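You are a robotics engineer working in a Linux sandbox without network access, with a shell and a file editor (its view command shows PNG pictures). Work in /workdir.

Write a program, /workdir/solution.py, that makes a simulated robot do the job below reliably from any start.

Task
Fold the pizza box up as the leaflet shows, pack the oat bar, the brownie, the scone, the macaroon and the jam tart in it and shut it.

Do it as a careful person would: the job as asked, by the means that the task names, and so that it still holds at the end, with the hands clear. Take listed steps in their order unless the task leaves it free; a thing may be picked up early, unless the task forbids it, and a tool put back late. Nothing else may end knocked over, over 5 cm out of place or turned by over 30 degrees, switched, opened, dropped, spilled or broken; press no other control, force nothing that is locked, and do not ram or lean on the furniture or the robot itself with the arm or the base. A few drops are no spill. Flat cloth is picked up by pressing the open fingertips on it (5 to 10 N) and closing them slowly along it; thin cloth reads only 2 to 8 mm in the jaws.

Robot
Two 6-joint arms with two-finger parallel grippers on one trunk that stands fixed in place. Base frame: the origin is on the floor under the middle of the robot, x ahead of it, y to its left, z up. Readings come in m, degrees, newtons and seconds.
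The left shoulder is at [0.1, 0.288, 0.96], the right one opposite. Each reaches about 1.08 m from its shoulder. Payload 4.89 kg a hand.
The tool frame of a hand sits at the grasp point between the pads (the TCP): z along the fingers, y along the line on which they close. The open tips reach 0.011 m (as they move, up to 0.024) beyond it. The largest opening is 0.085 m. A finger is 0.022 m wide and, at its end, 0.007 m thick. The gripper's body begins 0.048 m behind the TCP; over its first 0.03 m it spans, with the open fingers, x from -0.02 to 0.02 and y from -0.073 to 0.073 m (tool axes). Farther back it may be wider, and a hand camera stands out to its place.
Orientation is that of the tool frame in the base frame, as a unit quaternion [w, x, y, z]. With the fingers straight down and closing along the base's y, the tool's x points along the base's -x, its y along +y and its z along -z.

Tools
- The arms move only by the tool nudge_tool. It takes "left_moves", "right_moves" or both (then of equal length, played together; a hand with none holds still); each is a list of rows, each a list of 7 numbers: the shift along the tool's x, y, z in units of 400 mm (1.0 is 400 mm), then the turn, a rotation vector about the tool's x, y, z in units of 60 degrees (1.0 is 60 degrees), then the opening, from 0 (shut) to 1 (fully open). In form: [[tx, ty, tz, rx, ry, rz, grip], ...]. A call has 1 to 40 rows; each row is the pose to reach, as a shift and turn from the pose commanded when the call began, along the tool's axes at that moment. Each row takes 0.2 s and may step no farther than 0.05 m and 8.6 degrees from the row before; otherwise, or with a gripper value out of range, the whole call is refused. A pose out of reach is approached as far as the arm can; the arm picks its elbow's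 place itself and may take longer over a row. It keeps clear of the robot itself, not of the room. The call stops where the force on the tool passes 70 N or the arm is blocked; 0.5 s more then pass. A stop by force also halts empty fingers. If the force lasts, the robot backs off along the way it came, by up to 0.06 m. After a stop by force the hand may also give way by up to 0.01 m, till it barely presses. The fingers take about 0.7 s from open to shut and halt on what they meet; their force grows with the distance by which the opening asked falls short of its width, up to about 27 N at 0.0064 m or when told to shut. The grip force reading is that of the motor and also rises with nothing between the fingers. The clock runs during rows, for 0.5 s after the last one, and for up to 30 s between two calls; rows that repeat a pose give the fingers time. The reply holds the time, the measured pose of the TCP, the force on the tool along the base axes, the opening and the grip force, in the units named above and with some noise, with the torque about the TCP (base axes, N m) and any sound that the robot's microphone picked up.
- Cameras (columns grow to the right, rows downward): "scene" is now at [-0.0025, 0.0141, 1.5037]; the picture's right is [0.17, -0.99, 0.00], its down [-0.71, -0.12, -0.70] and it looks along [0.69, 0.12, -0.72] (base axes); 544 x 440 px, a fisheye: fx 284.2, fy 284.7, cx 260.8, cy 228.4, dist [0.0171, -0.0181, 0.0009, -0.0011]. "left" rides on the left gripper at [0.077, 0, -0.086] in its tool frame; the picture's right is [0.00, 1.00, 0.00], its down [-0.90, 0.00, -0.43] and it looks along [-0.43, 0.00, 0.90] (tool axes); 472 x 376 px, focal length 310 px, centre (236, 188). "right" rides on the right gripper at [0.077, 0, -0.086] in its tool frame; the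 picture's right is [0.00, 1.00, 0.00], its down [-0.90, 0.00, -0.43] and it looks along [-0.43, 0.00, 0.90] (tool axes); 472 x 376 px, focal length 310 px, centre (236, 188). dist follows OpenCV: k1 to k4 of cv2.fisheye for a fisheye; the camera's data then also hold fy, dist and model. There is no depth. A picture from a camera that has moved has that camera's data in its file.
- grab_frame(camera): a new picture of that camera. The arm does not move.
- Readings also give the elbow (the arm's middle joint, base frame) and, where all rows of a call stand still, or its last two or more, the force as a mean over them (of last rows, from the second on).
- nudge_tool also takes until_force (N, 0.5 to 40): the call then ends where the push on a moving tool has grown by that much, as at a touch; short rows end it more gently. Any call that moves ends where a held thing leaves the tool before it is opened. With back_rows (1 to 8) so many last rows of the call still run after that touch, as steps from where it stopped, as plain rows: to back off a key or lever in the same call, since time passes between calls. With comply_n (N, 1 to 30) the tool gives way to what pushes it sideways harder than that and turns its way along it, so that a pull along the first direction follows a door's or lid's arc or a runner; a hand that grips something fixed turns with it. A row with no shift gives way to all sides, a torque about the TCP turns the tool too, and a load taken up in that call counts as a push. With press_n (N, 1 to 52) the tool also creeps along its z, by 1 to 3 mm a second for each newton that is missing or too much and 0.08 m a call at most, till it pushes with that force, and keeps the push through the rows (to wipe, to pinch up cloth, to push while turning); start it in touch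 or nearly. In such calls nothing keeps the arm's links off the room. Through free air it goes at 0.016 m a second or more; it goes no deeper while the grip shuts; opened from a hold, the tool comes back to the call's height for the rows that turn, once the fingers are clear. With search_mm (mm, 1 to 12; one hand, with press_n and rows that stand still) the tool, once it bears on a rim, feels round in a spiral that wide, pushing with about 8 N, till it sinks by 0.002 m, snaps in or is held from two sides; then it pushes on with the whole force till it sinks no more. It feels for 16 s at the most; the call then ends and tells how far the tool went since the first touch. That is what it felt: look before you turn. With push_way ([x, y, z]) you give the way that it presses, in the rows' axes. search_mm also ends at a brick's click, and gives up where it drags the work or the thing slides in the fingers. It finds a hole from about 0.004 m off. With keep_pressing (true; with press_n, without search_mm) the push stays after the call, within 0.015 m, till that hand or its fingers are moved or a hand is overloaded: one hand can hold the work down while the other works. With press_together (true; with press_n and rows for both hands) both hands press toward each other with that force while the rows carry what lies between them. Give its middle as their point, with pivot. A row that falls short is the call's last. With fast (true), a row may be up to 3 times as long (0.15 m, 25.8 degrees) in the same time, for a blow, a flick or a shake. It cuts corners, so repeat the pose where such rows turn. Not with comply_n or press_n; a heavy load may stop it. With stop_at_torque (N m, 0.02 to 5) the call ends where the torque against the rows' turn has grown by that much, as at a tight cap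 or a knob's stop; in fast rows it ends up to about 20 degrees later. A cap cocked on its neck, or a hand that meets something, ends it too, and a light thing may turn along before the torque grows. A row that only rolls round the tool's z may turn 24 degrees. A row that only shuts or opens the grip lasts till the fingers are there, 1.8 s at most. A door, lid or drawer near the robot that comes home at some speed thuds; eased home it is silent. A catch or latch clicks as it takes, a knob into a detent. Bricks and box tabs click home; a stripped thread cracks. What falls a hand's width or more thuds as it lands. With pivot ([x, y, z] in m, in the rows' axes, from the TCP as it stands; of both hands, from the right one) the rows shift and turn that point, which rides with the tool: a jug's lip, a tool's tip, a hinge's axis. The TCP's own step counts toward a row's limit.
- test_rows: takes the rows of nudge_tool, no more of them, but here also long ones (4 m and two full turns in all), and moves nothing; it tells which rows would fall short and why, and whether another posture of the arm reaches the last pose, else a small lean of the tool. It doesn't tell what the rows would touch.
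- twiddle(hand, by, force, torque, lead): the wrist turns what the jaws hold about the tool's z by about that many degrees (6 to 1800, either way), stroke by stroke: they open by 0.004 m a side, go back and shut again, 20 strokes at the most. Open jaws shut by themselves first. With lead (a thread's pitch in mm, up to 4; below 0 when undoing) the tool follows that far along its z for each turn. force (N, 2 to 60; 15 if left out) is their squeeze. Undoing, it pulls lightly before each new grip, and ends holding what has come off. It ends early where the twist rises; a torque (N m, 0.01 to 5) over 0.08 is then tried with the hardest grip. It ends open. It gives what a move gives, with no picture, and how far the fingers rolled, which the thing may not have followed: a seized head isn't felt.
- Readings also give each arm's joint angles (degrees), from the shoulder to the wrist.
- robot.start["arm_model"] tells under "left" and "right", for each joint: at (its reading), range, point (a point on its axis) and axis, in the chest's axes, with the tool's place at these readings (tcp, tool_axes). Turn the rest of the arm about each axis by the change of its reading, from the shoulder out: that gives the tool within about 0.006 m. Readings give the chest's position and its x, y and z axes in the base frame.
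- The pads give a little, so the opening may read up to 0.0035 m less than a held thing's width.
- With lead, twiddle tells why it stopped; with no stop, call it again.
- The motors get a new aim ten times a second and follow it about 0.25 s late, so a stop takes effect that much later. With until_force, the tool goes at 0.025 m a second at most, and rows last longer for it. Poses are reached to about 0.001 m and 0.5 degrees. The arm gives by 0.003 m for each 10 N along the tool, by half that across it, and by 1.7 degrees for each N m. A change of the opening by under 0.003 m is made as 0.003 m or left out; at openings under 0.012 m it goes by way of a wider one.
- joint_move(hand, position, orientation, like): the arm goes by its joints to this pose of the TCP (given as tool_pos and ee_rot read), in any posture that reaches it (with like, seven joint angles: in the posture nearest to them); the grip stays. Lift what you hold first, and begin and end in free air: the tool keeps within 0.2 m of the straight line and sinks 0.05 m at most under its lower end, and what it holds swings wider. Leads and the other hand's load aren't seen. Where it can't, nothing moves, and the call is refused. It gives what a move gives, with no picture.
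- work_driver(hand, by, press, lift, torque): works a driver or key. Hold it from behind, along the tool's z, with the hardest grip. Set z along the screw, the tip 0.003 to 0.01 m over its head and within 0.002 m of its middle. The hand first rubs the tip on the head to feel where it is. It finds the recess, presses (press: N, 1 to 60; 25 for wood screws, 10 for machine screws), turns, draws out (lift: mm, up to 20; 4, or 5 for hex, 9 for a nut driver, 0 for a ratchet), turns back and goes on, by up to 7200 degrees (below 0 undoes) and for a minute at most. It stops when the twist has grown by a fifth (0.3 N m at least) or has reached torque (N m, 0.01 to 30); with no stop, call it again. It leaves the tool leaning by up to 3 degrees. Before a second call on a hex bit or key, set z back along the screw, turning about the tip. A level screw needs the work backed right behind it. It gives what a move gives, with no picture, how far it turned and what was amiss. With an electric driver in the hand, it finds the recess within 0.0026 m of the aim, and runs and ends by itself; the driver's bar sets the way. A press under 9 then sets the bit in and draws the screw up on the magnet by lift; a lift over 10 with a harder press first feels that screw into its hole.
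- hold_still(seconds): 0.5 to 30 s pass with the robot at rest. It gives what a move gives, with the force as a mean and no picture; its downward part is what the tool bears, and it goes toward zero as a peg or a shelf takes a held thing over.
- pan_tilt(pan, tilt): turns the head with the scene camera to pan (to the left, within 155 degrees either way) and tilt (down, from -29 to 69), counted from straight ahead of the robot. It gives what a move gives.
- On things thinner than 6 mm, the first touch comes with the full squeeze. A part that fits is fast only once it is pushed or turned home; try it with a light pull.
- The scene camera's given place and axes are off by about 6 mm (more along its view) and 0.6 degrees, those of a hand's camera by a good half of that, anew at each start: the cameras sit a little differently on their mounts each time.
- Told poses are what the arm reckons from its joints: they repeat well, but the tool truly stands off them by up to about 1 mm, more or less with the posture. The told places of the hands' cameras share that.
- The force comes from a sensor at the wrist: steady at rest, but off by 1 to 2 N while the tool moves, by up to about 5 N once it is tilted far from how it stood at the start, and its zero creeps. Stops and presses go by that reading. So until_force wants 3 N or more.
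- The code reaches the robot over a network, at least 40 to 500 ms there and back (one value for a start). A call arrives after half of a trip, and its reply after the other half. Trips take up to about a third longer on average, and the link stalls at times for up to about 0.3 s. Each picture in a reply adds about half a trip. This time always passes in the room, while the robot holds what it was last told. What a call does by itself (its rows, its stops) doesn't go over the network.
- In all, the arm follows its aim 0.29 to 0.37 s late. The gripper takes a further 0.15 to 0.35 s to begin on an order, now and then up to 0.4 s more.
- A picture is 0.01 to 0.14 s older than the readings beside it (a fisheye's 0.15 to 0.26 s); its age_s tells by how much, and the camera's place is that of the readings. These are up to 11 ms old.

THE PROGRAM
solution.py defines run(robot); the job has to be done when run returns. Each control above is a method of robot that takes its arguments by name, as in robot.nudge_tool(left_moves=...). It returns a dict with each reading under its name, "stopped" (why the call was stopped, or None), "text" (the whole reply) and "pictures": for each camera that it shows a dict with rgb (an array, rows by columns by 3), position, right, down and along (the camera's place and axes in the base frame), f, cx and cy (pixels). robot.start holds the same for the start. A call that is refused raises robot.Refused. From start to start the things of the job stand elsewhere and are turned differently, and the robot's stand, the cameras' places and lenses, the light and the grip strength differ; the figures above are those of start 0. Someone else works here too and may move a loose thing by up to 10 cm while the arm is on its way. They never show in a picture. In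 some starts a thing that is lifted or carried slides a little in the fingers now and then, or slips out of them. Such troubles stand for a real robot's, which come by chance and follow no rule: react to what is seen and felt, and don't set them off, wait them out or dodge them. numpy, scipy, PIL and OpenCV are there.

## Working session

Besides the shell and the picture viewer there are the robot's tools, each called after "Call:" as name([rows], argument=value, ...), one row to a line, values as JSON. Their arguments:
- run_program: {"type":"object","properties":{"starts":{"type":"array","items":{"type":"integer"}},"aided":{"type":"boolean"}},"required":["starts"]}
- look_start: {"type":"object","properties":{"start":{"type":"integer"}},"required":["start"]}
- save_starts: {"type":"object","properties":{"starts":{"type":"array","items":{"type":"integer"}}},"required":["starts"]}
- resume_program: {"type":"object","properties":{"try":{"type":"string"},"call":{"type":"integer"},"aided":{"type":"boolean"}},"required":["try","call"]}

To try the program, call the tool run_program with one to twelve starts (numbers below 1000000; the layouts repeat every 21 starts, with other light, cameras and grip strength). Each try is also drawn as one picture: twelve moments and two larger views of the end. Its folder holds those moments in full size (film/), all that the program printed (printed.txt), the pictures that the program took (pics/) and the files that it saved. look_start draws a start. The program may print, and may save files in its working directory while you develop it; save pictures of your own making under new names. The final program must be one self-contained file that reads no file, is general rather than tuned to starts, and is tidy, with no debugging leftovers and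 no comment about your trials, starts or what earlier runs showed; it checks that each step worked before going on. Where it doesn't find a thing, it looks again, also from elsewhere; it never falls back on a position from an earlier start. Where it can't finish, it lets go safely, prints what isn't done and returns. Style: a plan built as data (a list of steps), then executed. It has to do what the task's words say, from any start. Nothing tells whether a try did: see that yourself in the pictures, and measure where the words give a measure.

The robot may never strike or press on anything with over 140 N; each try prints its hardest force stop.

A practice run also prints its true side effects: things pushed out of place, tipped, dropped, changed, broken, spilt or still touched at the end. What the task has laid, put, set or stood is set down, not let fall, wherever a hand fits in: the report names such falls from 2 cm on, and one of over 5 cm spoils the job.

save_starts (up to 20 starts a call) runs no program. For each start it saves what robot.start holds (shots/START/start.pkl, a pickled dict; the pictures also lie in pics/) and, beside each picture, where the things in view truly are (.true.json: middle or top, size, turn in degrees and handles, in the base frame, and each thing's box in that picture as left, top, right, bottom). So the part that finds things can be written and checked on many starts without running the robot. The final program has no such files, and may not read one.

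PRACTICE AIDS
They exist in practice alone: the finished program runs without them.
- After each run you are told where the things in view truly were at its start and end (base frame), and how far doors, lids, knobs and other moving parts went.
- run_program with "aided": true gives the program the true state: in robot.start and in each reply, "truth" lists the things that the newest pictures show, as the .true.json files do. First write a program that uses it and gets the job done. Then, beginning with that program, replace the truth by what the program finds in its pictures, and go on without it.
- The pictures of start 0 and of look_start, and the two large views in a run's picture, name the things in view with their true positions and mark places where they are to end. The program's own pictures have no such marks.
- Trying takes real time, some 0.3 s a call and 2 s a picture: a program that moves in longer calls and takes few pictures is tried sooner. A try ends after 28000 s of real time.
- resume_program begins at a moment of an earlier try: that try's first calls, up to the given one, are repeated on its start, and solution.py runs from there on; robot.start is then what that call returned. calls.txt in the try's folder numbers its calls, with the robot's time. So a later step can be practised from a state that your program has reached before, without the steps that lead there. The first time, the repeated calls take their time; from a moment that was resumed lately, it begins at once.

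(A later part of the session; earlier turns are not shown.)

View /workdir/view/a.png

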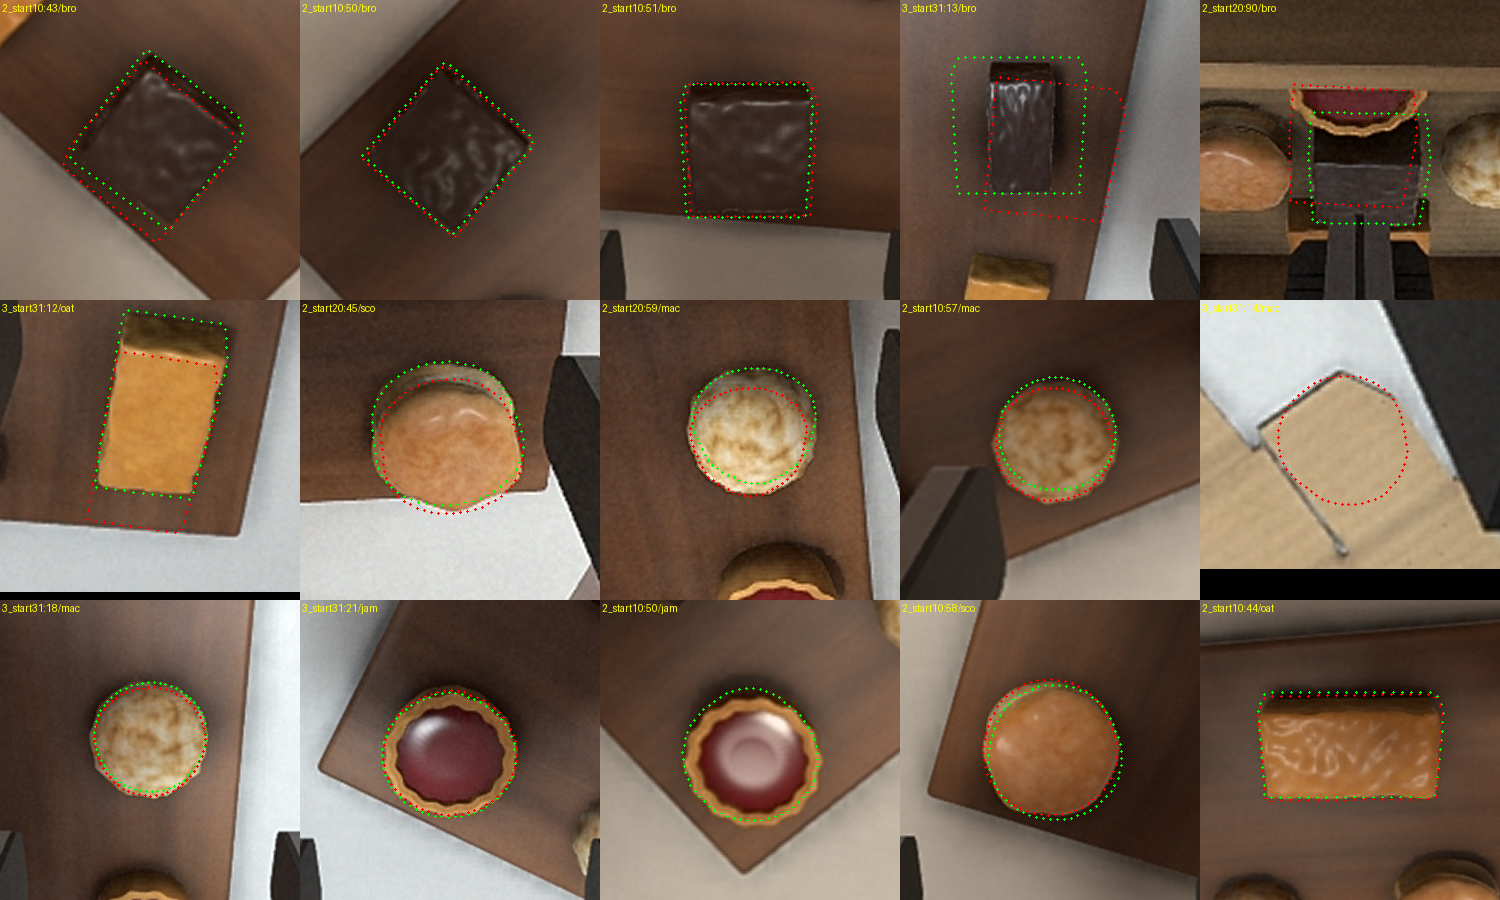

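```bash
cd /workdir && ls && wc -l src/*.py && cat src/a_core.py
```

```text
__pycache__
build.sh
pics
runs
shots
solution.py
src
start0
tools
view
   299 src/a_core.py
   113 src/b_model.py
   314 src/b_sight.py
   466 src/c_motion.py
   280 src/d_fold.py
    88 src/dev.py
   195 src/e_lid.py
    26 src/exp.py
   230 src/f_pack.py
    76 src/g_plan.py
    29 src/res.py
  2116 total
import functools
import itertools
import math
from typing import NamedTuple

import cv2
import numpy as np
from scipy.spatial.transform import Rotation

X, Y, Z = np.eye(3)
HANDS = ("left", "right")
OTHER = {"left": "right", "right": "left"}
TABLE_HEIGHT = 0.74     # of a usual table; the first guess for looking and feeling


class Failed(Exception):
    """A step did not do what it should."""


class Blocked(Failed):
    """An arm met something, or would have."""


class Slipped(Failed):
    """What was carried has left the fingers."""


# ---------------------------------------------------------------- geometry

def unit(v):
    v = np.asarray(v, float)
    return v / math.sqrt(v @ v)


def cross(a, b):
    return np.array([a[1] * b[2] - a[2] * b[1], a[2] * b[0] - a[0] * b[2], a[0] * b[1] - a[1] * b[0]])


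def level(v):
    return unit([v[0], v[1], 0.0])


def turn(axis, degrees):
    return cv2.Rodrigues(unit(axis) * math.radians(degrees))[0]


def swing(u, w, degrees):
    """The pair u, w turned so that u goes toward w."""
    c, s = math.cos(math.radians(degrees)), math.sin(math.radians(degrees))
    return u * c + w * s, w * c - u * s


def axes(z, x):
    """Tool axes with the fingers along z and the camera as near to the side x as can be."""
    z = unit(z)
    x = unit(x - z * (x @ z))
    return np.stack([x, cross(z, x), z], 1)


def leaning(toward, degrees):
    """Direction of the fingers when the wrist leans from the upright toward a side."""
    return -swing(Z, toward, degrees)[0]


def degrees_between(A, B):
    return math.degrees(Rotation.from_matrix(A.T @ B).magnitude())


class Pose(NamedTuple):
    p: np.ndarray
    R: np.ndarray
    grip: float = 0.0

    def shifted(self, by):
        return Pose(self.p + by, self.R, self.grip)

    def opened(self, grip):
        return Pose(self.p, self.R, grip)


class Block(NamedTuple):
    centre: np.ndarray
    R: np.ndarray
    half: np.ndarray
    rounding: float = 0.0


# ---------------------------------------------------------------- the arms' shape

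SHOULDER = {"left": np.array([0.06, 0.42, 0.96]), "right": np.array([0.06, -0.42, 0.96])}
MIRROR = {"left": -1.0, "right": 1.0}
UPPER_ARM, FOREARM, STROKE = 0.425, 0.392, 0.085
ROLL_LIMIT = 168
FINGER_BALLS = 8


def tip_depth(grip):
    return 0.024 - 0.013 * grip ** 2.6


def tip_corners(R, grip=0.0):
    """Corners of the fingertips, seen from the TCP."""
    inner = STROKE / 2 * grip
    ys = (-inner - 0.007, -inner, inner, inner + 0.007)
    return np.array([[x, y, tip_depth(grip)] for x in (-0.011, 0.011) for y in ys]) @ R.T


def tip_reach(R, way, grip=0.0):
    return float((tip_corners(R, grip) @ way).max())


def arm_joints(hand, p, z):
    """Places of the arm's joints and the wrist's axis for a tool at p along z; None if out of reach."""
    s = MIRROR[hand]
    flange = p - 0.242 * z
    out = flange - SHOULDER[hand]
    spread = math.hypot(out[0], out[1])
    if spread < 0.22:
        return None
    ahead, side = swing(X, Y, math.degrees(math.atan2(out[1], out[0]) - s * math.asin(0.134 / spread)))
    axis = cross(z, side)
    if axis @ axis < 0.1:
        return None
    axis = unit(axis)
    wrist = flange - 0.1 * axis
    forearm_end = wrist - s * 0.127 * side
    far, high = (forearm_end - SHOULDER[hand]) @ ahead, forearm_end[2] - SHOULDER[hand][2]
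    bend = (far * far + high * high - UPPER_ARM ** 2 - FOREARM ** 2) / (2 * UPPER_ARM * FOREARM)
    if not -0.925 < bend < 0.965:
        return None
    pitch = math.atan2(far, high) - math.atan2(FOREARM * math.sqrt(1 - bend * bend), UPPER_ARM + FOREARM * bend)
    shoulder = SHOULDER[hand] + s * 0.138 * side
    elbow = shoulder + UPPER_ARM * (math.sin(pitch) * ahead + math.cos(pitch) * Z)
    return np.array([shoulder, elbow, elbow - s * 0.131 * side, forearm_end, wrist, flange]), axis


def roll_of(hand, pose):
    """Angle of the last joint; None if the pose is out of reach."""
    arm = arm_joints(hand, pose.p, pose.R[:, 2])
    if arm is None:
        return None
    x, z = pose.R[:, 0], pose.R[:, 2]
    return math.degrees(math.atan2(x @ cross(arm[1], z), -x @ arm[1]))


def rolled_pose(hand, p, z, roll, grip):
    arm = arm_joints(hand, p, z)
    return arm and Pose(p, axes(z, swing(-arm[1], cross(arm[1], z), roll)[0]), grip)


def hand_balls(grip):
    """Balls (x, y, z, radius) that cover the gripper, in tool axes; the fingers' ends come first."""
    w, t = STROKE / 2 * grip, tip_depth(grip)
    fingers, links = [], []
    for s in (-1, 1):
        knuckle = np.array([0, s * (w + 0.017), t - 0.051])
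        crank = np.array([0, s * (0.055 + 0.007 * grip), -0.064 - 0.024 * grip])
        fingers += [(x, s * (w + 0.0035), t - 0.004, 0.005) for x in (-0.007, 0.007)]
        fingers += [(0, s * (w + 0.005), t - 0.016, 0.011), (0, s * (w + 0.008), t - 0.033, 0.012)]
        links += [(*knuckle, 0.018), (*((knuckle + crank) / 2 + s * 0.004 * Y), 0.016), (*crank, 0.014),
                  (0, s * 0.022, -0.083, 0.026)]
    body = [(0, 0, -0.068, 0.028), (0.077, 0, -0.086, 0.021), (0.052, 0, -0.1, 0.013), (-0.042, 0, -0.088, 0.025)]
    body += [(0, 0, z, 0.041) for z in (-0.115, -0.15, -0.185, -0.22)]
    return np.array(fingers + links + body)


def link_balls():
    """Each ball of the arm as a mix of its joints' places, and the balls' radii."""
    mix, radii, joint = [], [], np.eye(6)
    for k, (count, radius) in enumerate(((7, 0.06), (2, 0.062), (9, 0.045), (4, 0.045), (3, 0.045))):
        mix += [joint[k] * (1 - t) + joint[k + 1] * t for t in np.linspace(0, 1, count)]
        radii += [radius] * count
    caps = [1.2 * joint[4] - 0.2 * joint[5], 1.12 * joint[3] - 0.12 * joint[4]]
    return np.array(mix + caps), np.array(radii + [0.043, 0.045])


LINK_MIX, LINK_RADII = link_balls()


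def balls(hand, pose):
    """Balls that cover the gripper and the arm; None if the pose is out of reach."""
    arm = arm_joints(hand, pose.p, pose.R[:, 2])
    if arm is None:
        return None
    gripper = hand_balls(pose.grip)
    gripper[:, :3] = pose.p + gripper[:, :3] @ pose.R.T
    return np.vstack([gripper, np.c_[LINK_MIX @ arm[0], LINK_RADII]])


def ball_gap(A, B):
    square = (A[:, :3] ** 2).sum(1)[:, None] + (B[:, :3] ** 2).sum(1) - 2 * A[:, :3] @ B[:, :3].T
    return float((np.sqrt(np.maximum(square, 0)) - A[:, 3:] - B[:, 3]).min())


def block_gap(A, blocks):
    if not blocks:
        return 1.0
    centre, R, half, rounding = (np.array(part) for part in zip(*blocks))
    out = np.abs((A[None, :, :3] - centre[:, None]) @ R) - half[:, None]
    distance = np.linalg.norm(np.maximum(out, 0), axis=2) + np.minimum(out.max(2), 0)
    return float((distance - rounding[:, None] - A[:, 3]).min())


# ---------------------------------------------------------------- driving the robot

class Rig:
    """Turns poses in the base frame into the robot's relative rows and keeps the last readings."""

    def __init__(self, robot):
        self.robot = robot
        self.reading = robot.start
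        self.aim = {hand: self.measured(hand, min(1.0, self.width(hand) / STROKE)) for hand in HANDS}
        self.trail = {hand: [] for hand in HANDS}
        self.clicks = 0

    def measured(self, hand, grip=0.0):
        w, x, y, z = self.reading[hand + "_ee_rot"]
        return Pose(self.place(hand), Rotation.from_quat([x, y, z, w]).as_matrix(), grip)

    def place(self, hand):
        return np.array(self.reading[hand + "_tool_pos"], float)

    def force(self, hand):
        return np.array(self.reading[hand + "_force"], float)

    def width(self, hand):
        return self.reading[hand + "_gripper_width"]

    def tip_height(self, hand):
        now = self.measured(hand)
        return now.p[2] - tip_reach(now.R, -Z, self.aim[hand].grip)

    def settle(self, hand):
        """In free air: take over the measured pose if stops or presses have shifted the commanded one."""
        aim = self.aim[hand]
        now = self.measured(hand, aim.grip)
        if np.linalg.norm(now.p - aim.p) > 0.0012 or degrees_between(now.R, aim.R) > 0.7:
            self.aim[hand] = now

    def take(self, reply):
        self.reading = reply
        self.clicks += sum(line.count("click") for line in reply["text"].splitlines() if line.startswith("heard"))

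    def move(self, hand, poses, step=0.04, dwell=0, carrying=False, **options):
        """Go through the poses in straight lines. Returns whether a touch that was asked for ended it."""
        rows, last = [], self.aim[hand]
        for pose in poses:
            twist = Rotation.from_matrix(last.R.T @ pose.R).as_rotvec()
            count = max(1, math.ceil(np.linalg.norm(pose.p - last.p) / step - 1e-6),
                        math.ceil(math.degrees(np.linalg.norm(twist)) / 8.2))
            rows += [Pose(last.p + (pose.p - last.p) * t, last.R @ cv2.Rodrigues(twist * t)[0], pose.grip)
                     for t in np.arange(1, count + 1) / count]
            last = pose
        rows += [last] * dwell
        for first in range(0, len(rows), 40):
            part, origin = rows[first:first + 40], self.aim[hand]
            moves = [[*(origin.R.T @ (p - origin.p) / 0.4).tolist(),
                      *(Rotation.from_matrix(origin.R.T @ R).as_rotvec(degrees=True) / 60).tolist(), float(grip)]
                     for p, R, grip in part]
            self.take(self.robot.nudge_tool(**{hand + "_moves": moves}, **options))
            why = self.reading["stopped"] or ("out of reach" in self.reading["text"] and "out of reach")
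            if not why:
                self.aim[hand] = part[-1]
                self.trail[hand] += part
                continue
            reached = min(range(len(part)), key=lambda k: np.linalg.norm(part[k].p - self.place(hand)))
            self.aim[hand] = now = self.measured(hand, part[reached].grip)
            self.trail[hand] += part[:reached]
            if "left the tool" in why:
                if carrying:
                    raise Slipped("it slipped out of the fingers")
                return self.move(hand, rows[first + reached:], step, **options)
            if "blocked" in why or "reach" in why:
                raise Blocked(f"the {hand} hand was stopped: {why}")
            if "until_force" in options and "limit" not in why:
                self.aim[hand] = Pose(now.p, part[-1].R, now.grip)
                return True
            raise Failed(f"the {hand} hand was stopped: {why}")
        return False

    def shift(self, hand, by, **options):
        return self.move(hand, [self.aim[hand].shifted(by)], **options)

    def grip(self, hand, opening, **options):
        self.move(hand, [self.aim[hand].opened(opening)], **options)

    def press(self, hand, newtons, rows=8, **options):
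        push_way = (self.aim[hand].R.T @ -Z).tolist()
        self.move(hand, [self.aim[hand]] * rows, press_n=newtons, push_way=push_way, **options)

    def wait(self, seconds):
        self.take(self.robot.hold_still(seconds=seconds))

    def back_out(self, hand, height):
        """Go back along the way the hand came until it is at this height."""
        if self.aim[hand].p[2] < height:
            way = list(itertools.takewhile(lambda pose: pose.p[2] < height, reversed(self.trail[hand])))
            self.move(hand, way[:120], step=0.02)
            self.shift(hand, max(height - self.aim[hand].p[2], 0) * Z, step=0.02)
```

```bash
cd /workdir && cat src/f_pack.py
```

```text
# ---------------------------------------------------------------- packing

class Kind(NamedTuple):
    size: tuple      # length, width, height
    turns: int       # it looks the same every so many degrees
    profile: tuple   # its outline's size at some heights, both as shares
    colour: tuple    # tint and log of brightness, against white
    slot: tuple      # its place on the box's base
    heading: int     # how its length is turned there, so that the fingers have room beside it


PASTRIES = {
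    "oat bar": Kind((0.066, 0.036, 0.02), 180, ((0, 0.98), (0.95, 0.98)), (0.35, 0.53, -0.5), (0.0, -0.056), 0),
    "brownie": Kind((0.046, 0.046, 0.024), 90, ((0, 0.98), (0.95, 0.98)), (0.18, 0.05, -1.25), (0.002, -0.006), 90),
    "scone": Kind((0.05, 0.05, 0.025), 30, ((0.1, 0.98), (0.75, 0.98), (1, 0.6)), (0.32, 0.33, -0.45), (-0.053, 0.003), 0),
    "macaroon": Kind((0.044, 0.044, 0.026), 30, ((0.15, 1), (0.55, 0.85), (0.9, 0.5)), (0.14, 0.27, -0.1), (0.055, 0.003), 0),
    "jam tart": Kind((0.049, 0.049, 0.02), 30, ((0, 0.8), (0.95, 1)), (0.8, -0.02, -1.45), (0.0, 0.051), 90),
}
BOARD = 0.01
BOARD_COLOUR = (0.25, 0.16, -1.1)


class Pastry(NamedTuple):
    foot: np.ndarray
    yaw: float


def pastry_block(name, pastry):
    length, width, height = PASTRIES[name].size
    centre = pastry.foot + height / 2 * Z
    if PASTRIES[name].turns < 90:
        return Block(centre, np.eye(3), np.zeros(3), width / 2)
    return Block(centre, turn(Z, pastry.yaw), np.array([length, width, height]) / 2)


def likeness(shades, colour):
    spread = (0.05 + 0.3 * max(colour[0] - 0.3, 0), 0.05 + 0.1 * abs(colour[1] - 0.2), 0.4)
    return 1 / (1 + (((shades - colour) / spread) ** 2).sum(-1) / 2)


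def silhouette(view, kind, pastry):
    """Pixels all round a pastry's outline in a view, and the normals there."""
    bearings = np.radians(np.arange(0, 360, 15) if kind.turns < 90 else np.arange(45, 360, 90))
    corners = np.c_[np.cos(bearings), np.sin(bearings), 0 * bearings] * kind.size / (2 if kind.turns < 90 else math.sqrt(2))
    points = np.vstack([corners * size + height * kind.size[2] * Z for height, size in kind.profile])
    hull = cv2.convexHull(view.pixels(pastry.foot + points @ turn(Z, pastry.yaw).T).astype(np.float32))[:, 0]
    sides = np.roll(hull, -1, 0) - hull
    lengths = np.linalg.norm(sides, axis=1)
    stations = np.arange(0.5, 60) / 60 * lengths.sum()
    k = np.searchsorted(lengths.cumsum(), stations)
    along = sides[k] / lengths[k, None]
    return hull[k] + along * (stations - lengths.cumsum()[k] + lengths[k])[:, None], along @ [[0, -1], [1, 0]]


def fit_pastry(view, white, kind, foot):
    """The place near a guess where a pastry's outline lies on edges of the picture, and the share of it that does."""
    best = (-1.0, Pastry(foot, 0.0))
    for pitch, reach, yaws in ((0.002, 0.012, np.arange(0, kind.turns, 6)), (0.0005, 0.002, np.arange(-4, 5))):
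        guess, best = best[1], (-1.0, None)
        feet = grid(guess.foot, X, (reach, reach), pitch).reshape(-1, 3)
        shifts = view.pixels(feet) - view.pixels(guess.foot)
        span = max(1.5, 0.0016 * view.lens["f"] / np.linalg.norm(view.place - foot))
        for yaw in guess.yaw + (yaws if kind.turns >= 90 else np.zeros(1)):
            pixels, normals = silhouette(view, kind, Pastry(guess.foot, yaw))
            inside, outside = (shade(view.at(pixels + s * span * normals + shifts[:, None]), white) for s in (-1, 1))
            step = np.linalg.norm((inside - outside) / (0.12, 0.12, 0.4), axis=-1)
            scores = (step / np.hypot(step, 1)).mean(1)
            if scores.max() > best[0]:
                best = (scores.max(), Pastry(feet[scores.argmax()], yaw))
    return best


def find_pastries(view, white, table, carton):
    """The pastries that a view shows: patches of their colour, each with its outline round it."""
    pitch, top = 0.003, table.corner[2]
    points = grid(table.corner + table.R @ (table.depth / 2, table.length / 2, 0.028), table.inward,
                  (table.depth / 2 + 0.02, table.length / 2), pitch)
    seen = view.sees(points) & (np.linalg.norm(points - view.place, axis=-1) < 0.42)
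    shades = shade(cv2.blur(view.at(view.pixels(points)), (3, 3)), white)
    radius = np.linalg.norm(grid(np.zeros(3), X, (0.045, 0.045), pitch), axis=-1)
    core, ring = (mask / mask.sum() for mask in (radius < 0.014, (radius > 0.034) & (radius < 0.045)))
    on_board = cv2.filter2D(1.0 * (likeness(shades, BOARD_COLOUR) > 0.35), -1, ring)
    whole, found = grown(seen, -6), {}
    for name, kind in PASTRIES.items():
        like = likeness(shades, kind.colour)
        scores, rated = cv2.filter2D(like, -1, core - 0.7 * ring) * whole, []
        while len(rated) < 3 and scores.max() > 0.2:
            k = np.unravel_index(scores.argmax(), scores.shape)
            boxed = (np.abs((points[k] - carton.centre) @ np.stack([carton.x, carton.y], 1)) < 0.095).all()
            floor = top + (CARD if boxed else BOARD if on_board[k] > 0.2 else 0)
            ray = points[k] - view.place
            foot = view.place + ray * (floor + 0.8 * kind.size[2] - view.place[2]) / ray[2]
            edges, pastry = fit_pastry(view, white, kind, np.array([*foot[:2], floor]))
            rated.append((edges + 0.5 * scores[k], edges, pastry))
            scores[np.linalg.norm(points - points[k], axis=-1) < 0.03] = 0
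        if rated:
            found[name] = max(rated, key=lambda entry: entry[0])
    return found


def spot_pastries(cell, hand):
    """Bring the pastries' places up to date from where a hand is. Returns those that it sees."""
    view = cell.view(hand)
    found = find_pastries(view, np.median(cell.whites[hand], 0), cell.table, cell.carton)
    cell.pastries = {name: pastry for name, pastry in cell.pastries.items() if not view.sees(pastry.foot[None])[0]} | found
    return found


def seek(cell, name):
    """Look for a pastry where it was last, then on the board, in the box and all along the table."""
    table = cell.table
    places = [cell.pastries[name].foot] if name in cell.pastries else []
    places += [cell.fixtures["board"].centre, cell.carton.centre]
    places += [table.corner + table.R @ (depth, along, 0) for along in np.arange(table.length - 0.18, 0.3, -0.2)
               for depth in (0.12, 0.3)]
    for place in places:
        for _, option, body in cell.viewpoints(HANDS, np.array([*place[:2], cell.top + 0.02]), 0.3)[:1]:
            cell.make_way(option.hand, body)
            cell.travel(option.hand, option.poses[0])
            if name in spot_pastries(cell, option.hand):
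                return cell.pastries[name]
    raise Failed(f"the {name} was not found")


def squeeze(rig, hand, width):
    """Shut the fingers a little further each time until they bear lightly. Returns the opening."""
    for opening in np.arange(width + 0.002, width - 0.012, -0.001) / STROKE:
        rig.move(hand, [rig.aim[hand].opened(opening + 0.0045 / STROKE), rig.aim[hand].opened(opening)], dwell=2)
        say("squeeze", round(opening * STROKE, 4), rig.width(hand), rig.reading[hand + "_finger_force"])
        if rig.reading[hand + "_finger_force"] > 2:
            return opening
    raise Failed("there is nothing between the fingers")


def transfer(cell, name, pastry, roll, lean, ease, flip, unwind, detour):
    """The cost and the poses of taking a pastry to its slot: above it, round it, the carry, in the slot, above that.
    On the way the wrist may ease its lean, so that the pastry is set down on one edge first."""
    kind, carton = PASTRIES[name], cell.carton
    lengthwise = roll % kind.turns
    length, width = kind.size[1::-1] if lengthwise else kind.size[:2]
    grip, slot = width / STROKE, carton.at(*kind.slot, CARD + length / 2 * math.sin(math.radians(ease)))
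    x, y = swing(X, Y, pastry.yaw + roll)
    R = axes(leaning(x, lean), x)
    tips = -R[:, 2] * tip_depth(grip) - 0.006 * math.tan(math.radians(lean)) * x
    offset = tips * [1, 1, 0] + (0.002 + tip_reach(R, -Z, grip)) * Z
    spin = (carton.yaw + kind.heading + 90 - 90 * flip - pastry.yaw - roll + lengthwise + 180) % 360 - 180
    spin -= unwind * 360 * np.sign(spin)
    stops = np.array([pastry.foot, pastry.foot + detour * level(slot - pastry.foot), slot])
    stops[:, 2] = cell.top + 0.068 + slot[2] - carton.centre[2] - CARD
    carry = []
    for t in np.linspace(0, 1, 7):
        share = max(1.5 * t - 0.5, 0) if detour else t
        turned = turn(Z, spin * share) @ turn(y, -math.copysign(ease * share, lean))
        foot = np.array([np.interp(t, (0, 1 / 3 if detour else 0, 1), column) for column in stops.T])
        carry.append(Pose(foot + turned @ offset, turned @ R, grip))
    take = Pose(pastry.foot + offset, R, min(1.0, grip + 0.018 / STROKE))
    put = Pose(slot + turned @ offset, turned @ R, grip + 0.007 / STROKE)
    cost = 0.0002 * abs(lean) + 0.0005 * ease + 0.00001 * abs(spin) + 0.01 * detour + 0.00002 * lengthwise
    return cost, [take.shifted(0.08 * Z), take, *carry, put, put.shifted(0.085 * Z)]


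def set_down(rig, hand, pose, opening):
    """Lower what is held into a pose, open the fingers and lift them out."""
    holding = rig.aim[hand].grip
    rig.move(hand, [pose.shifted(0.03 * Z).opened(holding)], step=0.015, carrying=True)
    rig.move(hand, [pose.opened(holding)], step=0.003, until_force=5, carrying=True)
    note("down", rig.place(hand) - pose.p, rig.force(hand))
    rig.grip(hand, opening, dwell=2)
    rig.shift(hand, 0.09 * Z, step=0.02)


def move_pastry(cell, name):
    rig, kind, pastry = cell.rig, PASTRIES[name], cell.pastries[name]
    others = [pastry_block(other, found) for other, found in cell.pastries.items() if other != name]
    choices = [range(0, 360, min(kind.turns, 90)), (0, -12, 12, -24, 24, -34, 34, -43, 43), (0, 12, 22), FLIPS, (0, 1), (0, 0.15)]
    hand, choice, _, _ = cell.alone(lambda _, *choice: transfer(cell, name, pastry, *choice), choices,
                                    cell.carton.blocks() + others, without=["board"])
    note("pack", name, hand, choice)
    near = spot_pastries(cell, hand).get(name)
    if near is None or np.linalg.norm(near.foot - pastry.foot) > 0.012 or abs(twist(kind, near.yaw - pastry.yaw)) > 12:
        raise Failed(f"the {name} is not where it was")
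    above, take, *carry, put, _ = transfer(cell, name, Pastry(near.foot, pastry.yaw + twist(kind, near.yaw - pastry.yaw)),
                                           *choice)[1]
    rig.move(hand, [above, take.shifted(0.034 * Z)], step=0.02)
    if rig.move(hand, [take], step=0.002, until_force=3.5):
        raise Failed(f"the fingers came down on the {name}")
    holding = squeeze(rig, hand, carry[0].grip * STROKE)
    carry = [pose.opened(holding) for pose in carry]
    try:
        rig.move(hand, carry, step=0.02, carrying=True)
        note("carried", rig.width(hand), rig.reading[hand + "_finger_force"])
        probe(cell, hand)
        if rig.reading[hand + "_finger_force"] < 0.8:
            raise Slipped("it is not in the fingers")
        try:
            cell.glance("scene")
        except Failed:
            rig.move(hand, carry[::-1], step=0.02, carrying=True)
            set_down(rig, hand, take, take.grip)
            raise
        set_down(rig, hand, put, put.grip)
    except Slipped:
        rig.trail[hand].clear()
        raise
    finally:
        cell.pastries[name] = Pastry(np.array([*rig.place(hand)[:2], cell.top]), 0.0)


def twist(kind, degrees):
    """A turn of a pastry, less what leaves its shape the same."""
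    return (degrees + kind.turns / 2) % kind.turns - kind.turns / 2 if kind.turns >= 90 else 0.0


def in_slot(carton, name, pastry):
    kind = PASTRIES[name]
    return (np.linalg.norm((pastry.foot - carton.at(*kind.slot))[:2]) < 0.007
            and abs(twist(kind, pastry.yaw - carton.yaw - kind.heading)) < 12)


def pack(cell, name):
    head_view(cell, cell.carton.centre)
    for _ in range(3):
        pastry = seek(cell, name)
        if in_slot(cell.carton, name, pastry):
            return
        move_pastry(cell, name)
        cell.look()
    raise Failed(f"the {name} does not come to lie in its place")
```

```bash
cd /workdir && cat src/b_model.py src/b_sight.py
```

```text
# ---------------------------------------------------------------- the carton

CARD = 0.003


class Panel(NamedTuple):
    parent: str
    crease: tuple      # middle of the crease on the flat blank
    outward: tuple
    outline: tuple     # corners as (along the crease, away from it)

    @property
    def length(self):
        return max(out for _, out in self.outline)


def both_ends(*half):
    return tuple(half) + tuple((-along, out) for along, out in reversed(half))


def carton_panels():
    """The blank: x leads away from the robot, y toward the front wall. Along a crease is outward turned left."""
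    panels = {
        "base": Panel("", (0, -0.0965), (0, 1), both_ends((0.0915, 0), (0.0915, 0.193))),
        "front wall": Panel("base", (0, 0.0965), (0, 1), both_ends((0.0925, 0), (0.0925, 0.05))),
        "wall top": Panel("front wall", (0, 0.1465), (0, 1), both_ends((0.088, 0), (0.088, 0.007))),
        "inner wall": Panel("wall top", (0, 0.1535), (0, 1), both_ends((0.088, 0), (0.085, 0.047))),
        "back wall": Panel("base", (0, -0.0965), (0, -1), both_ends((0.0925, 0), (0.0925, 0.05))),
        "lid": Panel("back wall", (0, -0.1465), (0, -1), both_ends((0.087, 0), (0.087, 0.183))),
        "flap": Panel("lid", (0, -0.3295), (0, -1), both_ends((0.081, 0), (0.069, 0.041))),
    }
    wing = ((-0.083, 0), (-0.068, 0.04), (0.04, 0.04), (0.066, 0.027), (0.079, 0.014), (0.085, 0))
    for name, s in (("near", -1), ("far", 1)):
        side = f"{name} side"
        panels[side] = Panel("base", (s * 0.0915, 0), (s, 0), both_ends((0.093, 0), (0.093, 0.05)))
        panels[f"{name} wing"] = Panel("lid", (s * 0.087, -0.238), (s, 0), tuple((s * a, b) for a, b in wing))
        for end, e, length in (("front", 1, 0.059), ("back", -1, 0.056)):
            ear = ((-0.0225, 0), (-0.0225, length), (0.0125, length), (0.0225, length - 0.019), (0.0225, 0))
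            panels[f"{name} {end} ear"] = Panel(side, (s * 0.117, e * 0.093), (0, e),
                                                tuple((-s * e * a, b) for a, b in ear))
    return panels


PANELS = carton_panels()


class Carton:
    """Where the carton lies and how far each crease is folded."""

    def __init__(self, centre, yaw, angles=None):
        self.centre, self.yaw = np.array(centre, float), yaw
        self.angles = {**dict.fromkeys(PANELS, 0.0), **(angles or {})}
        self.x, self.y = swing(X, Y, yaw)
        self.frames = {}

    def at(self, x, y, z=0.0):
        return self.centre + x * self.x + y * self.y + z * Z

    def folded(self, angles):
        return Carton(self.centre, self.yaw, {**self.angles, **angles})

    def placed(self, centre, yaw):
        return Carton(centre, yaw, self.angles)

    def frame(self, name):
        """Rotation and shift that take points of the flat blank to where this panel has them."""
        if not name:
            return np.stack([self.x, self.y, Z], 1), self.at(0, 0, CARD / 2)
        if name not in self.frames:
            panel = PANELS[name]
            R, t = self.frame(panel.parent)
            fold = turn(cross((*panel.outward, 0), Z), self.angles[name])
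            pivot = np.array([*panel.crease, 0])
            self.frames[name] = R @ fold, t + R @ (pivot - fold @ pivot)
        return self.frames[name]

    def crease(self, name, along=0.0):
        """A point on a crease, the way its panel points while unfolded, and the way it folds."""
        panel = PANELS[name]
        R, t = self.frame(panel.parent)
        out, inner = R @ (*panel.outward, 0), R[:, 2]
        return t + R @ (*panel.crease, 0) + along * cross(inner, out), out, inner

    def plate(self, name):
        """The middle of a panel's crease and its axes: along the crease, away from it, to its inner face."""
        point, out, inner = self.crease(name)
        away, face = swing(out, inner, self.angles[name])
        return point, cross(inner, out), away, face

    def corners(self, name):
        point, along, away, _ = self.plate(name)
        return point + np.array(PANELS[name].outline) @ [along, away]

    def blocks(self, without=()):
        """The panels that stand off the table."""
        found = []
        for name, panel in PANELS.items():
            point, along, away, face = self.plate(name)
            middle = point + away * panel.length / 2
            if name not in without and middle[2] > self.centre[2] + CARD:
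                half = (max(abs(a) for a, _ in panel.outline), panel.length / 2, CARD / 2)
                found.append(Block(middle, np.stack([along, away, face], 1), np.array(half)))
        return found


def either(name, *angles):
    return [{name: angle} for angle in angles]


def with_children(name):
    return [name] + [n for child, panel in PANELS.items() if panel.parent == name for n in with_children(child)]



# ---------------------------------------------------------------- pictures

class View:
    """A picture, its camera, and the balls of the arms that may hide things from it."""

    def __init__(self, name, picture, arms, mount):
        self.name, self.lens, self.arms = name, picture, arms
        self.shape = np.array(picture["rgb"].shape[:2])
        self.mount(mount)

    def rgb(self):
        return cv2.GaussianBlur(np.asarray(self.lens["rgb"], np.float32), (0, 0), 0.6)

    def white(self):
        """The colour of what is palest in the picture."""
        rgb = self.rgb[::4, ::4].reshape(-1, 3)
        return np.median(rgb[rgb[:, 2] >= np.percentile(rgb[:, 2], 90)], 0)

    def mount(self, error):
        """Correct the camera's told place by a shift and a turn in its own axes."""
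        told = np.stack([self.lens[key] for key in ("right", "down", "along")], 1)
        self.place = self.lens["position"] + told @ error[:3]
        self.R = told @ cv2.Rodrigues(np.array(error[3:]))[0]

    def pixels(self, points):
        seen, lens = (points - self.place) @ self.R, self.lens
        if lens.get("model") == "fisheye":
            aside = np.hypot(seen[..., 0], seen[..., 1]) + 1e-9
            angle = np.arctan2(aside, seen[..., 2])
            scale = angle * np.polyval([*lens["dist"][::-1], 1], angle ** 2) / aside
        else:
            scale = 1 / np.maximum(seen[..., 2], 1e-3)
        return seen[..., :2] * scale[..., None] * [lens["f"], lens.get("fy", lens["f"])] + [lens["cx"], lens["cy"]]

    def at(self, pixels):
        flat = pixels.reshape(len(pixels), -1, 2).astype(np.float32)
        return cv2.remap(self.rgb, flat, None, cv2.INTER_LINEAR).reshape(*pixels.shape[:-1], 3)

    def sees(self, points):
        pixels = self.pixels(points)
        inside = ((pixels > 3) & (pixels < self.shape[::-1] - 4)).all(-1)
        return inside & in_sight(self.place, self.R[:, 2], points, self.arms)


def in_sight(eye, along, points, arms):
    """Whether points lie ahead of an eye with no ball of the arms in between."""
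    rays = (points - eye).astype(np.float32)
    length = np.linalg.norm(rays, axis=-1)
    rays /= length[..., None]
    free = rays @ along > 0.55
    for *centre, radius in arms:
        to = centre - eye
        if to @ to > (radius + 0.02) ** 2:
            ahead = rays @ to
            free &= (ahead < math.sqrt(to @ to - (radius * 1.1) ** 2)) | (ahead > length)
    return free


def grid(centre, x, half, pitch):
    """Points of a level raster: rows run along x, columns to its left."""
    rows, columns = (np.arange(-round(h / pitch), round(h / pitch) + 1) * pitch for h in half)
    return centre + rows[:, None, None] * x + columns[None, :, None] * cross(Z, x)


def tint(rgb):
    """How much more red than green and green than blue a colour has, whatever its brightness."""
    return -np.diff(np.log(rgb + 8), axis=-1)


def shade(rgb, white):
    """A colour's tint and the log of its brightness, both against white."""
    return np.concatenate([tint(rgb) - tint(white), np.log((rgb[..., 1:2] + 8) / (white[1] + 8))], -1)


def stencil(polygons, shape):
    mask = np.zeros(shape, np.uint8)
    for polygon in polygons:
        cv2.fillConvexPoly(mask, cv2.convexHull(np.round(np.clip(polygon, -3e3, 3e3) * 16).astype(np.int32)), 1, shift=4)
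    return mask


def grown(mask, cells):
    size = 2 * abs(cells) + 1
    change = cv2.dilate if cells > 0 else cv2.erode
    return change(mask.astype(np.uint8), cv2.getStructuringElement(cv2.MORPH_ELLIPSE, (size, size))) > 0


def shadows(carton, eye):
    """Each panel as it covers the table when seen from the eye."""
    return [eye + (c - eye) * ((carton.centre[2] - eye[2]) / (c[:, 2:] - eye[2])) for c in map(carton.corners, PANELS)]


def covered(carton, eye, points):
    """The cells of a raster that the carton covers."""
    steps = np.stack([points[0, 1] - points[0, 0], points[1, 0] - points[0, 0]], 1)
    return stencil([(c - points[0, 0]) @ steps / (steps[:, 0] @ steps[:, 0]) for c in shadows(carton, eye)], points.shape[:2])


# ---------------------------------------------------------------- finding the carton

def search_carton(view, guess, reach, turns):
    """The place within reach of a guess where the carton's outline covers card and has none around it, with a score."""
    pitch = 0.005
    points = grid(guess.centre, X, (reach + 0.43, reach + 0.43), pitch)
    rgb, seen = view.at(view.pixels(points)), view.sees(points)
    brightness = np.percentile(rgb[seen][:, 1], 85) if seen.any() else 1.0
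    card = (np.clip((rgb[..., 1] - rgb[..., 2]) / brightness, 0, 0.3) - 0.13) * seen
    patch, best = grid(guess.centre, X, (0.43, 0.43), pitch), (-1.0, guess)
    for yaw in guess.yaw + turns:
        inside = covered(guess.placed(guess.centre, yaw), view.place, patch) > 0
        ring = grown(inside, 6) & ~inside
        weights = inside / inside.sum() - ring / ring.sum()
        scores = cv2.matchTemplate(card.astype(np.float32), weights.astype(np.float32), cv2.TM_CCORR)
        row, column = np.unravel_index(scores.argmax(), scores.shape)
        if scores[row, column] > best[0]:
            best = (scores[row, column], guess.placed(points[row + len(patch) // 2, column + len(patch) // 2], yaw))
    return best


def outline_marks():
    """Points along the panels' edges: panel, place (along, away) and the edge's direction."""
    marks = []
    for k, panel in enumerate(PANELS.values()):
        corners = np.array(panel.outline)
        for a, b in zip(corners, np.roll(corners, -1, 0)):
            length = np.linalg.norm(b - a)
            count = int(length / 0.006)
            marks += [(k, *(a + (b - a) * t / count), *(b - a) / length) for t in range(1, count)]
    return np.array(marks)


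MARKS = outline_marks()


def mark_places(carton, marks):
    """Each mark's place, the direction of its edge and the normal of its panel."""
    point, along, away, face = np.array([carton.plate(name) for name in PANELS])[marks[:, 0].astype(int)].transpose(1, 0, 2)
    return point + marks[:, 1:2] * along + marks[:, 2:3] * away, marks[:, 3:4] * along + marks[:, 4:5] * away, face


def contour(carton, view):
    """The marks on the carton's contour in a view, which face of the card shows there, and the contour's normals."""
    faces = [[carton.corners(name) + s * CARD / 2 * carton.plate(name)[3] for s in (-1, 1)] for name in PANELS]
    mask = stencil([2 * view.pixels(np.vstack(both)) for both in faces], 2 * view.shape)
    points, edge, face = mark_places(carton, MARKS)
    pixels = view.pixels(points)
    normals = (view.pixels(points + 0.001 * edge) - pixels) @ [[0, 1], [-1, 0]]
    normals /= np.linalg.norm(normals, axis=1)[:, None] + 1e-9
    thickness = view.pixels(points + CARD / 2 * face) - pixels
    found = []
    for normal in (normals, -normals):
        side = np.sign((thickness * normal).sum(1))
        probes = (pixels + side[:, None] * thickness)[:, None] + normal[:, None] * np.array([-4, 1.2, 3, 6])[:, None]
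        filled = cv2.remap(mask, 2 * probes.astype(np.float32), None, cv2.INTER_NEAREST)
        found.append(np.c_[MARKS, side, normal][(filled == [1, 0, 0, 0]).all(1) & view.sees(points)])
    return np.vstack(found)


def contour_pixels(carton, view, marks):
    points, _, face = mark_places(carton, marks)
    return view.pixels(points + marks[:, 5:6] * face * CARD / 2)


def card_edges(view, pixels, normals, reach):
    """How far along each normal the card gives way to the table; nan where it doesn't."""
    steps = np.arange(-reach - 2.5, reach + 3, 0.5)
    rgb = view.at(pixels[:, None] + steps[:, None] * normals[:, None])
    brown = rgb[..., 0] - rgb[..., 2]
    hue = tint(rgb).sum(-1)
    inner, outer = np.s_[:, :-10], np.s_[:, 10:]
    likely = (hue[inner] - hue[outer] > 0.25) & (rgb[..., 2][outer] > 1.15 * rgb[..., 2][inner])
    fall = (brown[:, 3:-7] - brown[:, 7:-3]) / (brown[inner] + 10)
    best = (fall * likely * (1 - 0.3 * np.abs(steps[5:-5]) / reach)).argmax(1)
    rows = np.arange(len(pixels))
    window = brown[rows[:, None], best[:, None] + np.arange(11)]
    share = np.clip((window - window[:, -1:]) / np.maximum(window[:, :1] - window[:, -1:], 1), 0, 1)
    return np.where(likely[rows, best] & (fall[rows, best] > 0.15), steps[best] + 0.5 * share.sum(1) - 0.25, np.nan)


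def fit_carton(carton, views, play, mounts=None, height_play=1e-6):
    """Fit the carton's contour to the views. play tells how far panels may be off, in degrees. If mounts are
    given, they are fitted too. Returns the carton and, for each view, the marks it should show and which it does."""
    names, cameras = list(play), sorted({view.name for view in views}) if mounts else []
    spread = [0.02, 0.02, height_play, 3.0, *play.values()]
    for camera in cameras:
        spread += [0.006] * 3 + [0.008] * 3 if camera == "scene" else [0.003] * 3 + [0.005] * 3
    spread = np.array(spread)

    def model(state):
        values = state * spread
        for view in views if mounts else ():
            mounts[view.name] = values[4 + len(names):].reshape(-1, 6)[cameras.index(view.name)]
            view.mount(mounts[view.name])
        bent = {name: carton.angles[name] + change for name, change in zip(names, values[4:])}
        return Carton(carton.centre + values[:3], carton.yaw + values[3], {**carton.angles, **bent})

    state = np.zeros(len(spread))
    for reach in (28, 16, 10, 6, 4, 3):
        now, matches = model(state), []
        for view in views:
            marks = contour(now, view)
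            if len(marks):
                pixels = contour_pixels(now, view, marks)
                offsets = card_edges(view, pixels, marks[:, 6:], min(reach, 6) if view.name == "scene" else reach)
                matches.append((view, marks, (pixels * marks[:, 6:]).sum(1) + offsets))
        if not matches:
            return carton, []

        def misses(state):
            now = model(state)
            return np.concatenate([(contour_pixels(now, view, marks) * marks[:, 6:]).sum(1) - target
                                   for view, marks, target in matches])

        miss = misses(state)
        slopes = np.stack([(misses(state + 0.01 * e) - miss) / 0.01 for e in np.eye(len(state))], 1)
        found, change = np.isfinite(miss), np.zeros(len(state))
        for scale in np.geomspace(reach, reach / 5, 6):
            weights = 0.5 / (1 + ((miss[found] + slopes[found] @ change) / scale) ** 2) ** 2
            weighted = slopes[found].T * weights
            change = -np.linalg.solve(weighted @ slopes[found] + np.eye(len(state)), weighted @ miss[found] + state)
        state = state + change
    good = np.split(np.abs(np.nan_to_num(misses(state), nan=9)) < 1.5, np.cumsum([len(m[1]) for m in matches]))
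    return model(state), [(view, marks, hits) for (view, marks, _), hits in zip(matches, good)]


# ---------------------------------------------------------------- finding the table and the board

class Table(NamedTuple):
    """The table top: its front edge's right end, the level direction away from that edge, its length and depth."""
    corner: np.ndarray
    inward: np.ndarray
    length: float
    depth: float

    @property
    def R(self):
        return np.stack([self.inward, cross(Z, self.inward), Z], 1)

    def local(self, points):
        return (points - self.corner) @ self.R

    def block(self, low, high):
        low, high = np.array(low), np.array(high)
        return Block(self.corner + self.R @ (low + high) / 2, self.R, (high - low) / 2)


def bare_table(view, carton, points):
    """The cells of a raster that look like the table around the carton."""
    rgb, seen = view.at(view.pixels(points)), view.sees(points)
    card = covered(carton, view.place, points)
    around = rgb[grown(card, 10) & ~grown(card, 3) & seen]
    around = around[around[:, 2] >= np.median(around[:, 2])]
    colour = np.median(around, 0)
    off = np.abs(tint(cv2.blur(rgb, (3, 3))) - tint(colour))
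    return grown(grown(seen & (off < [0.065, 0.11]).all(-1) & (rgb[..., 1] > 0.62 * colour[1]), -1), 1), card, seen


def find_table(view, carton):
    pitch = 0.004
    points = grid(carton.centre, carton.x, (0.6, 0.9), pitch)
    bare, card, seen = bare_table(view, carton, points)
    rim = points[1:][bare[1:] & ~bare[:-1] & (grown(seen, -3) & ~grown(card, 3))[1:]] - carton.centre
    best = (0, None)
    for yaw in np.arange(-45, 45, 0.5):
        depth = rim @ swing(carton.x, carton.y, yaw)[0]
        counts = np.convolve(np.histogram(depth, np.arange(-0.4, 0.0, pitch))[0], np.ones(3), "same")
        if counts.max() > best[0]:
            best = (counts.max(), rim[np.abs(depth + 0.4 - (counts.argmax() + 0.5) * pitch) < 0.01])
    if best[0] < 0.15 / pitch:
        raise Failed("the table's edge was not found")
    middle = best[1].mean(0)
    inward = unit(cross(np.linalg.svd(best[1] - middle, full_matrices=False)[2][0], Z))
    inward *= -np.sign(inward @ middle)
    front = Table(carton.centre + middle - inward * pitch / 2, inward, 0.0, 0.0)
    strip = grid(front.corner, inward, (0.016, 0.9), pitch)
    cells = np.rint((strip - points[0, 0]) @ np.stack([carton.x, carton.y], 1) / pitch).astype(int)
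    cells = tuple(np.clip(cells[..., k], 0, bare.shape[k] - 1) for k in (0, 1))
    edge = (bare[cells][-1] & ~bare[cells][0]) | card[cells].any(0)
    edge = np.flatnonzero(np.convolve(edge, np.ones(7), "same") == 7)
    hidden = np.r_[~grown(seen, -3)[cells].all(0)[:edge.min() - 4][::-1][:40], False].argmin()
    right, left = (np.array([edge.min() - 3 - hidden, edge.max() + 3]) - strip.shape[1] // 2) * pitch
    depth, along, _ = front.local(points[bare]).T
    far = np.percentile(depth[(along > left - 0.2) & (along < left)], 99.5)
    return Table(front.corner + right * front.R[:, 1], inward, left - right, far)


def find_leaflet(view, carton, table):
    """The block behind the blank in which the leaflet stands, wide enough for all that hides the wall there."""
    along = np.arange(0.05, table.length - 0.05, 0.005)
    behind = table.corner + np.array([[(table.depth + d, a, 0) for a in along] for d in np.arange(0.02, 0.1, 0.01)]) @ table.R.T
    pink = tint(view.at(view.pixels(behind))) @ [1, -1]
    other = np.median(pink, 0) < np.median(pink[:, -30:]) - 0.06
    other = along[np.convolve(other | ~view.sees(behind).all(0), np.ones(9), "same") > 7]
    foot = max(table.depth - 0.13, *(table.local(carton.corners(name))[:, 0].max() for name in PANELS))
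    return table.block((foot, other.min(initial=table.length / 2) - 0.02, 0), (table.depth, other.max(initial=0.1) + 0.02, 0.32))


def find_board(view, carton, table):
    """The block that the serving board and the pastries on it take up."""
    pitch = 0.004
    points = grid(table.corner + table.R @ (table.depth / 2, table.length / 2, 0) + 0.008 * Z, table.inward,
                  (table.depth / 2 - 0.005, table.length / 2 - 0.005), pitch)
    rgb = view.at(view.pixels(points))
    bare, card, seen = bare_table(view, carton, points)
    colour = np.median(rgb[bare], 0)
    wood = seen & ~grown(card, 2) & (rgb[..., 2] < 0.55 * colour[2]) & (tint(rgb)[..., 0] > tint(colour)[0] + 0.15)
    count, labels, stats, _ = cv2.connectedComponentsWithStats(grown(grown(grown(wood, 2), -5), 3).astype(np.uint8))
    if count < 2 or stats[1:, 4].max() * pitch ** 2 < 0.02:
        raise Failed("the serving board was not found")
    centre, size, yaw = cv2.minAreaRect(points[labels == 1 + stats[1:, 4].argmax()][:, :2].astype(np.float32))
    return Block(np.array([*centre, table.corner[2] + 0.018]), turn(Z, yaw), np.array([*size, 0.036]) / 2 + pitch / 2)
```

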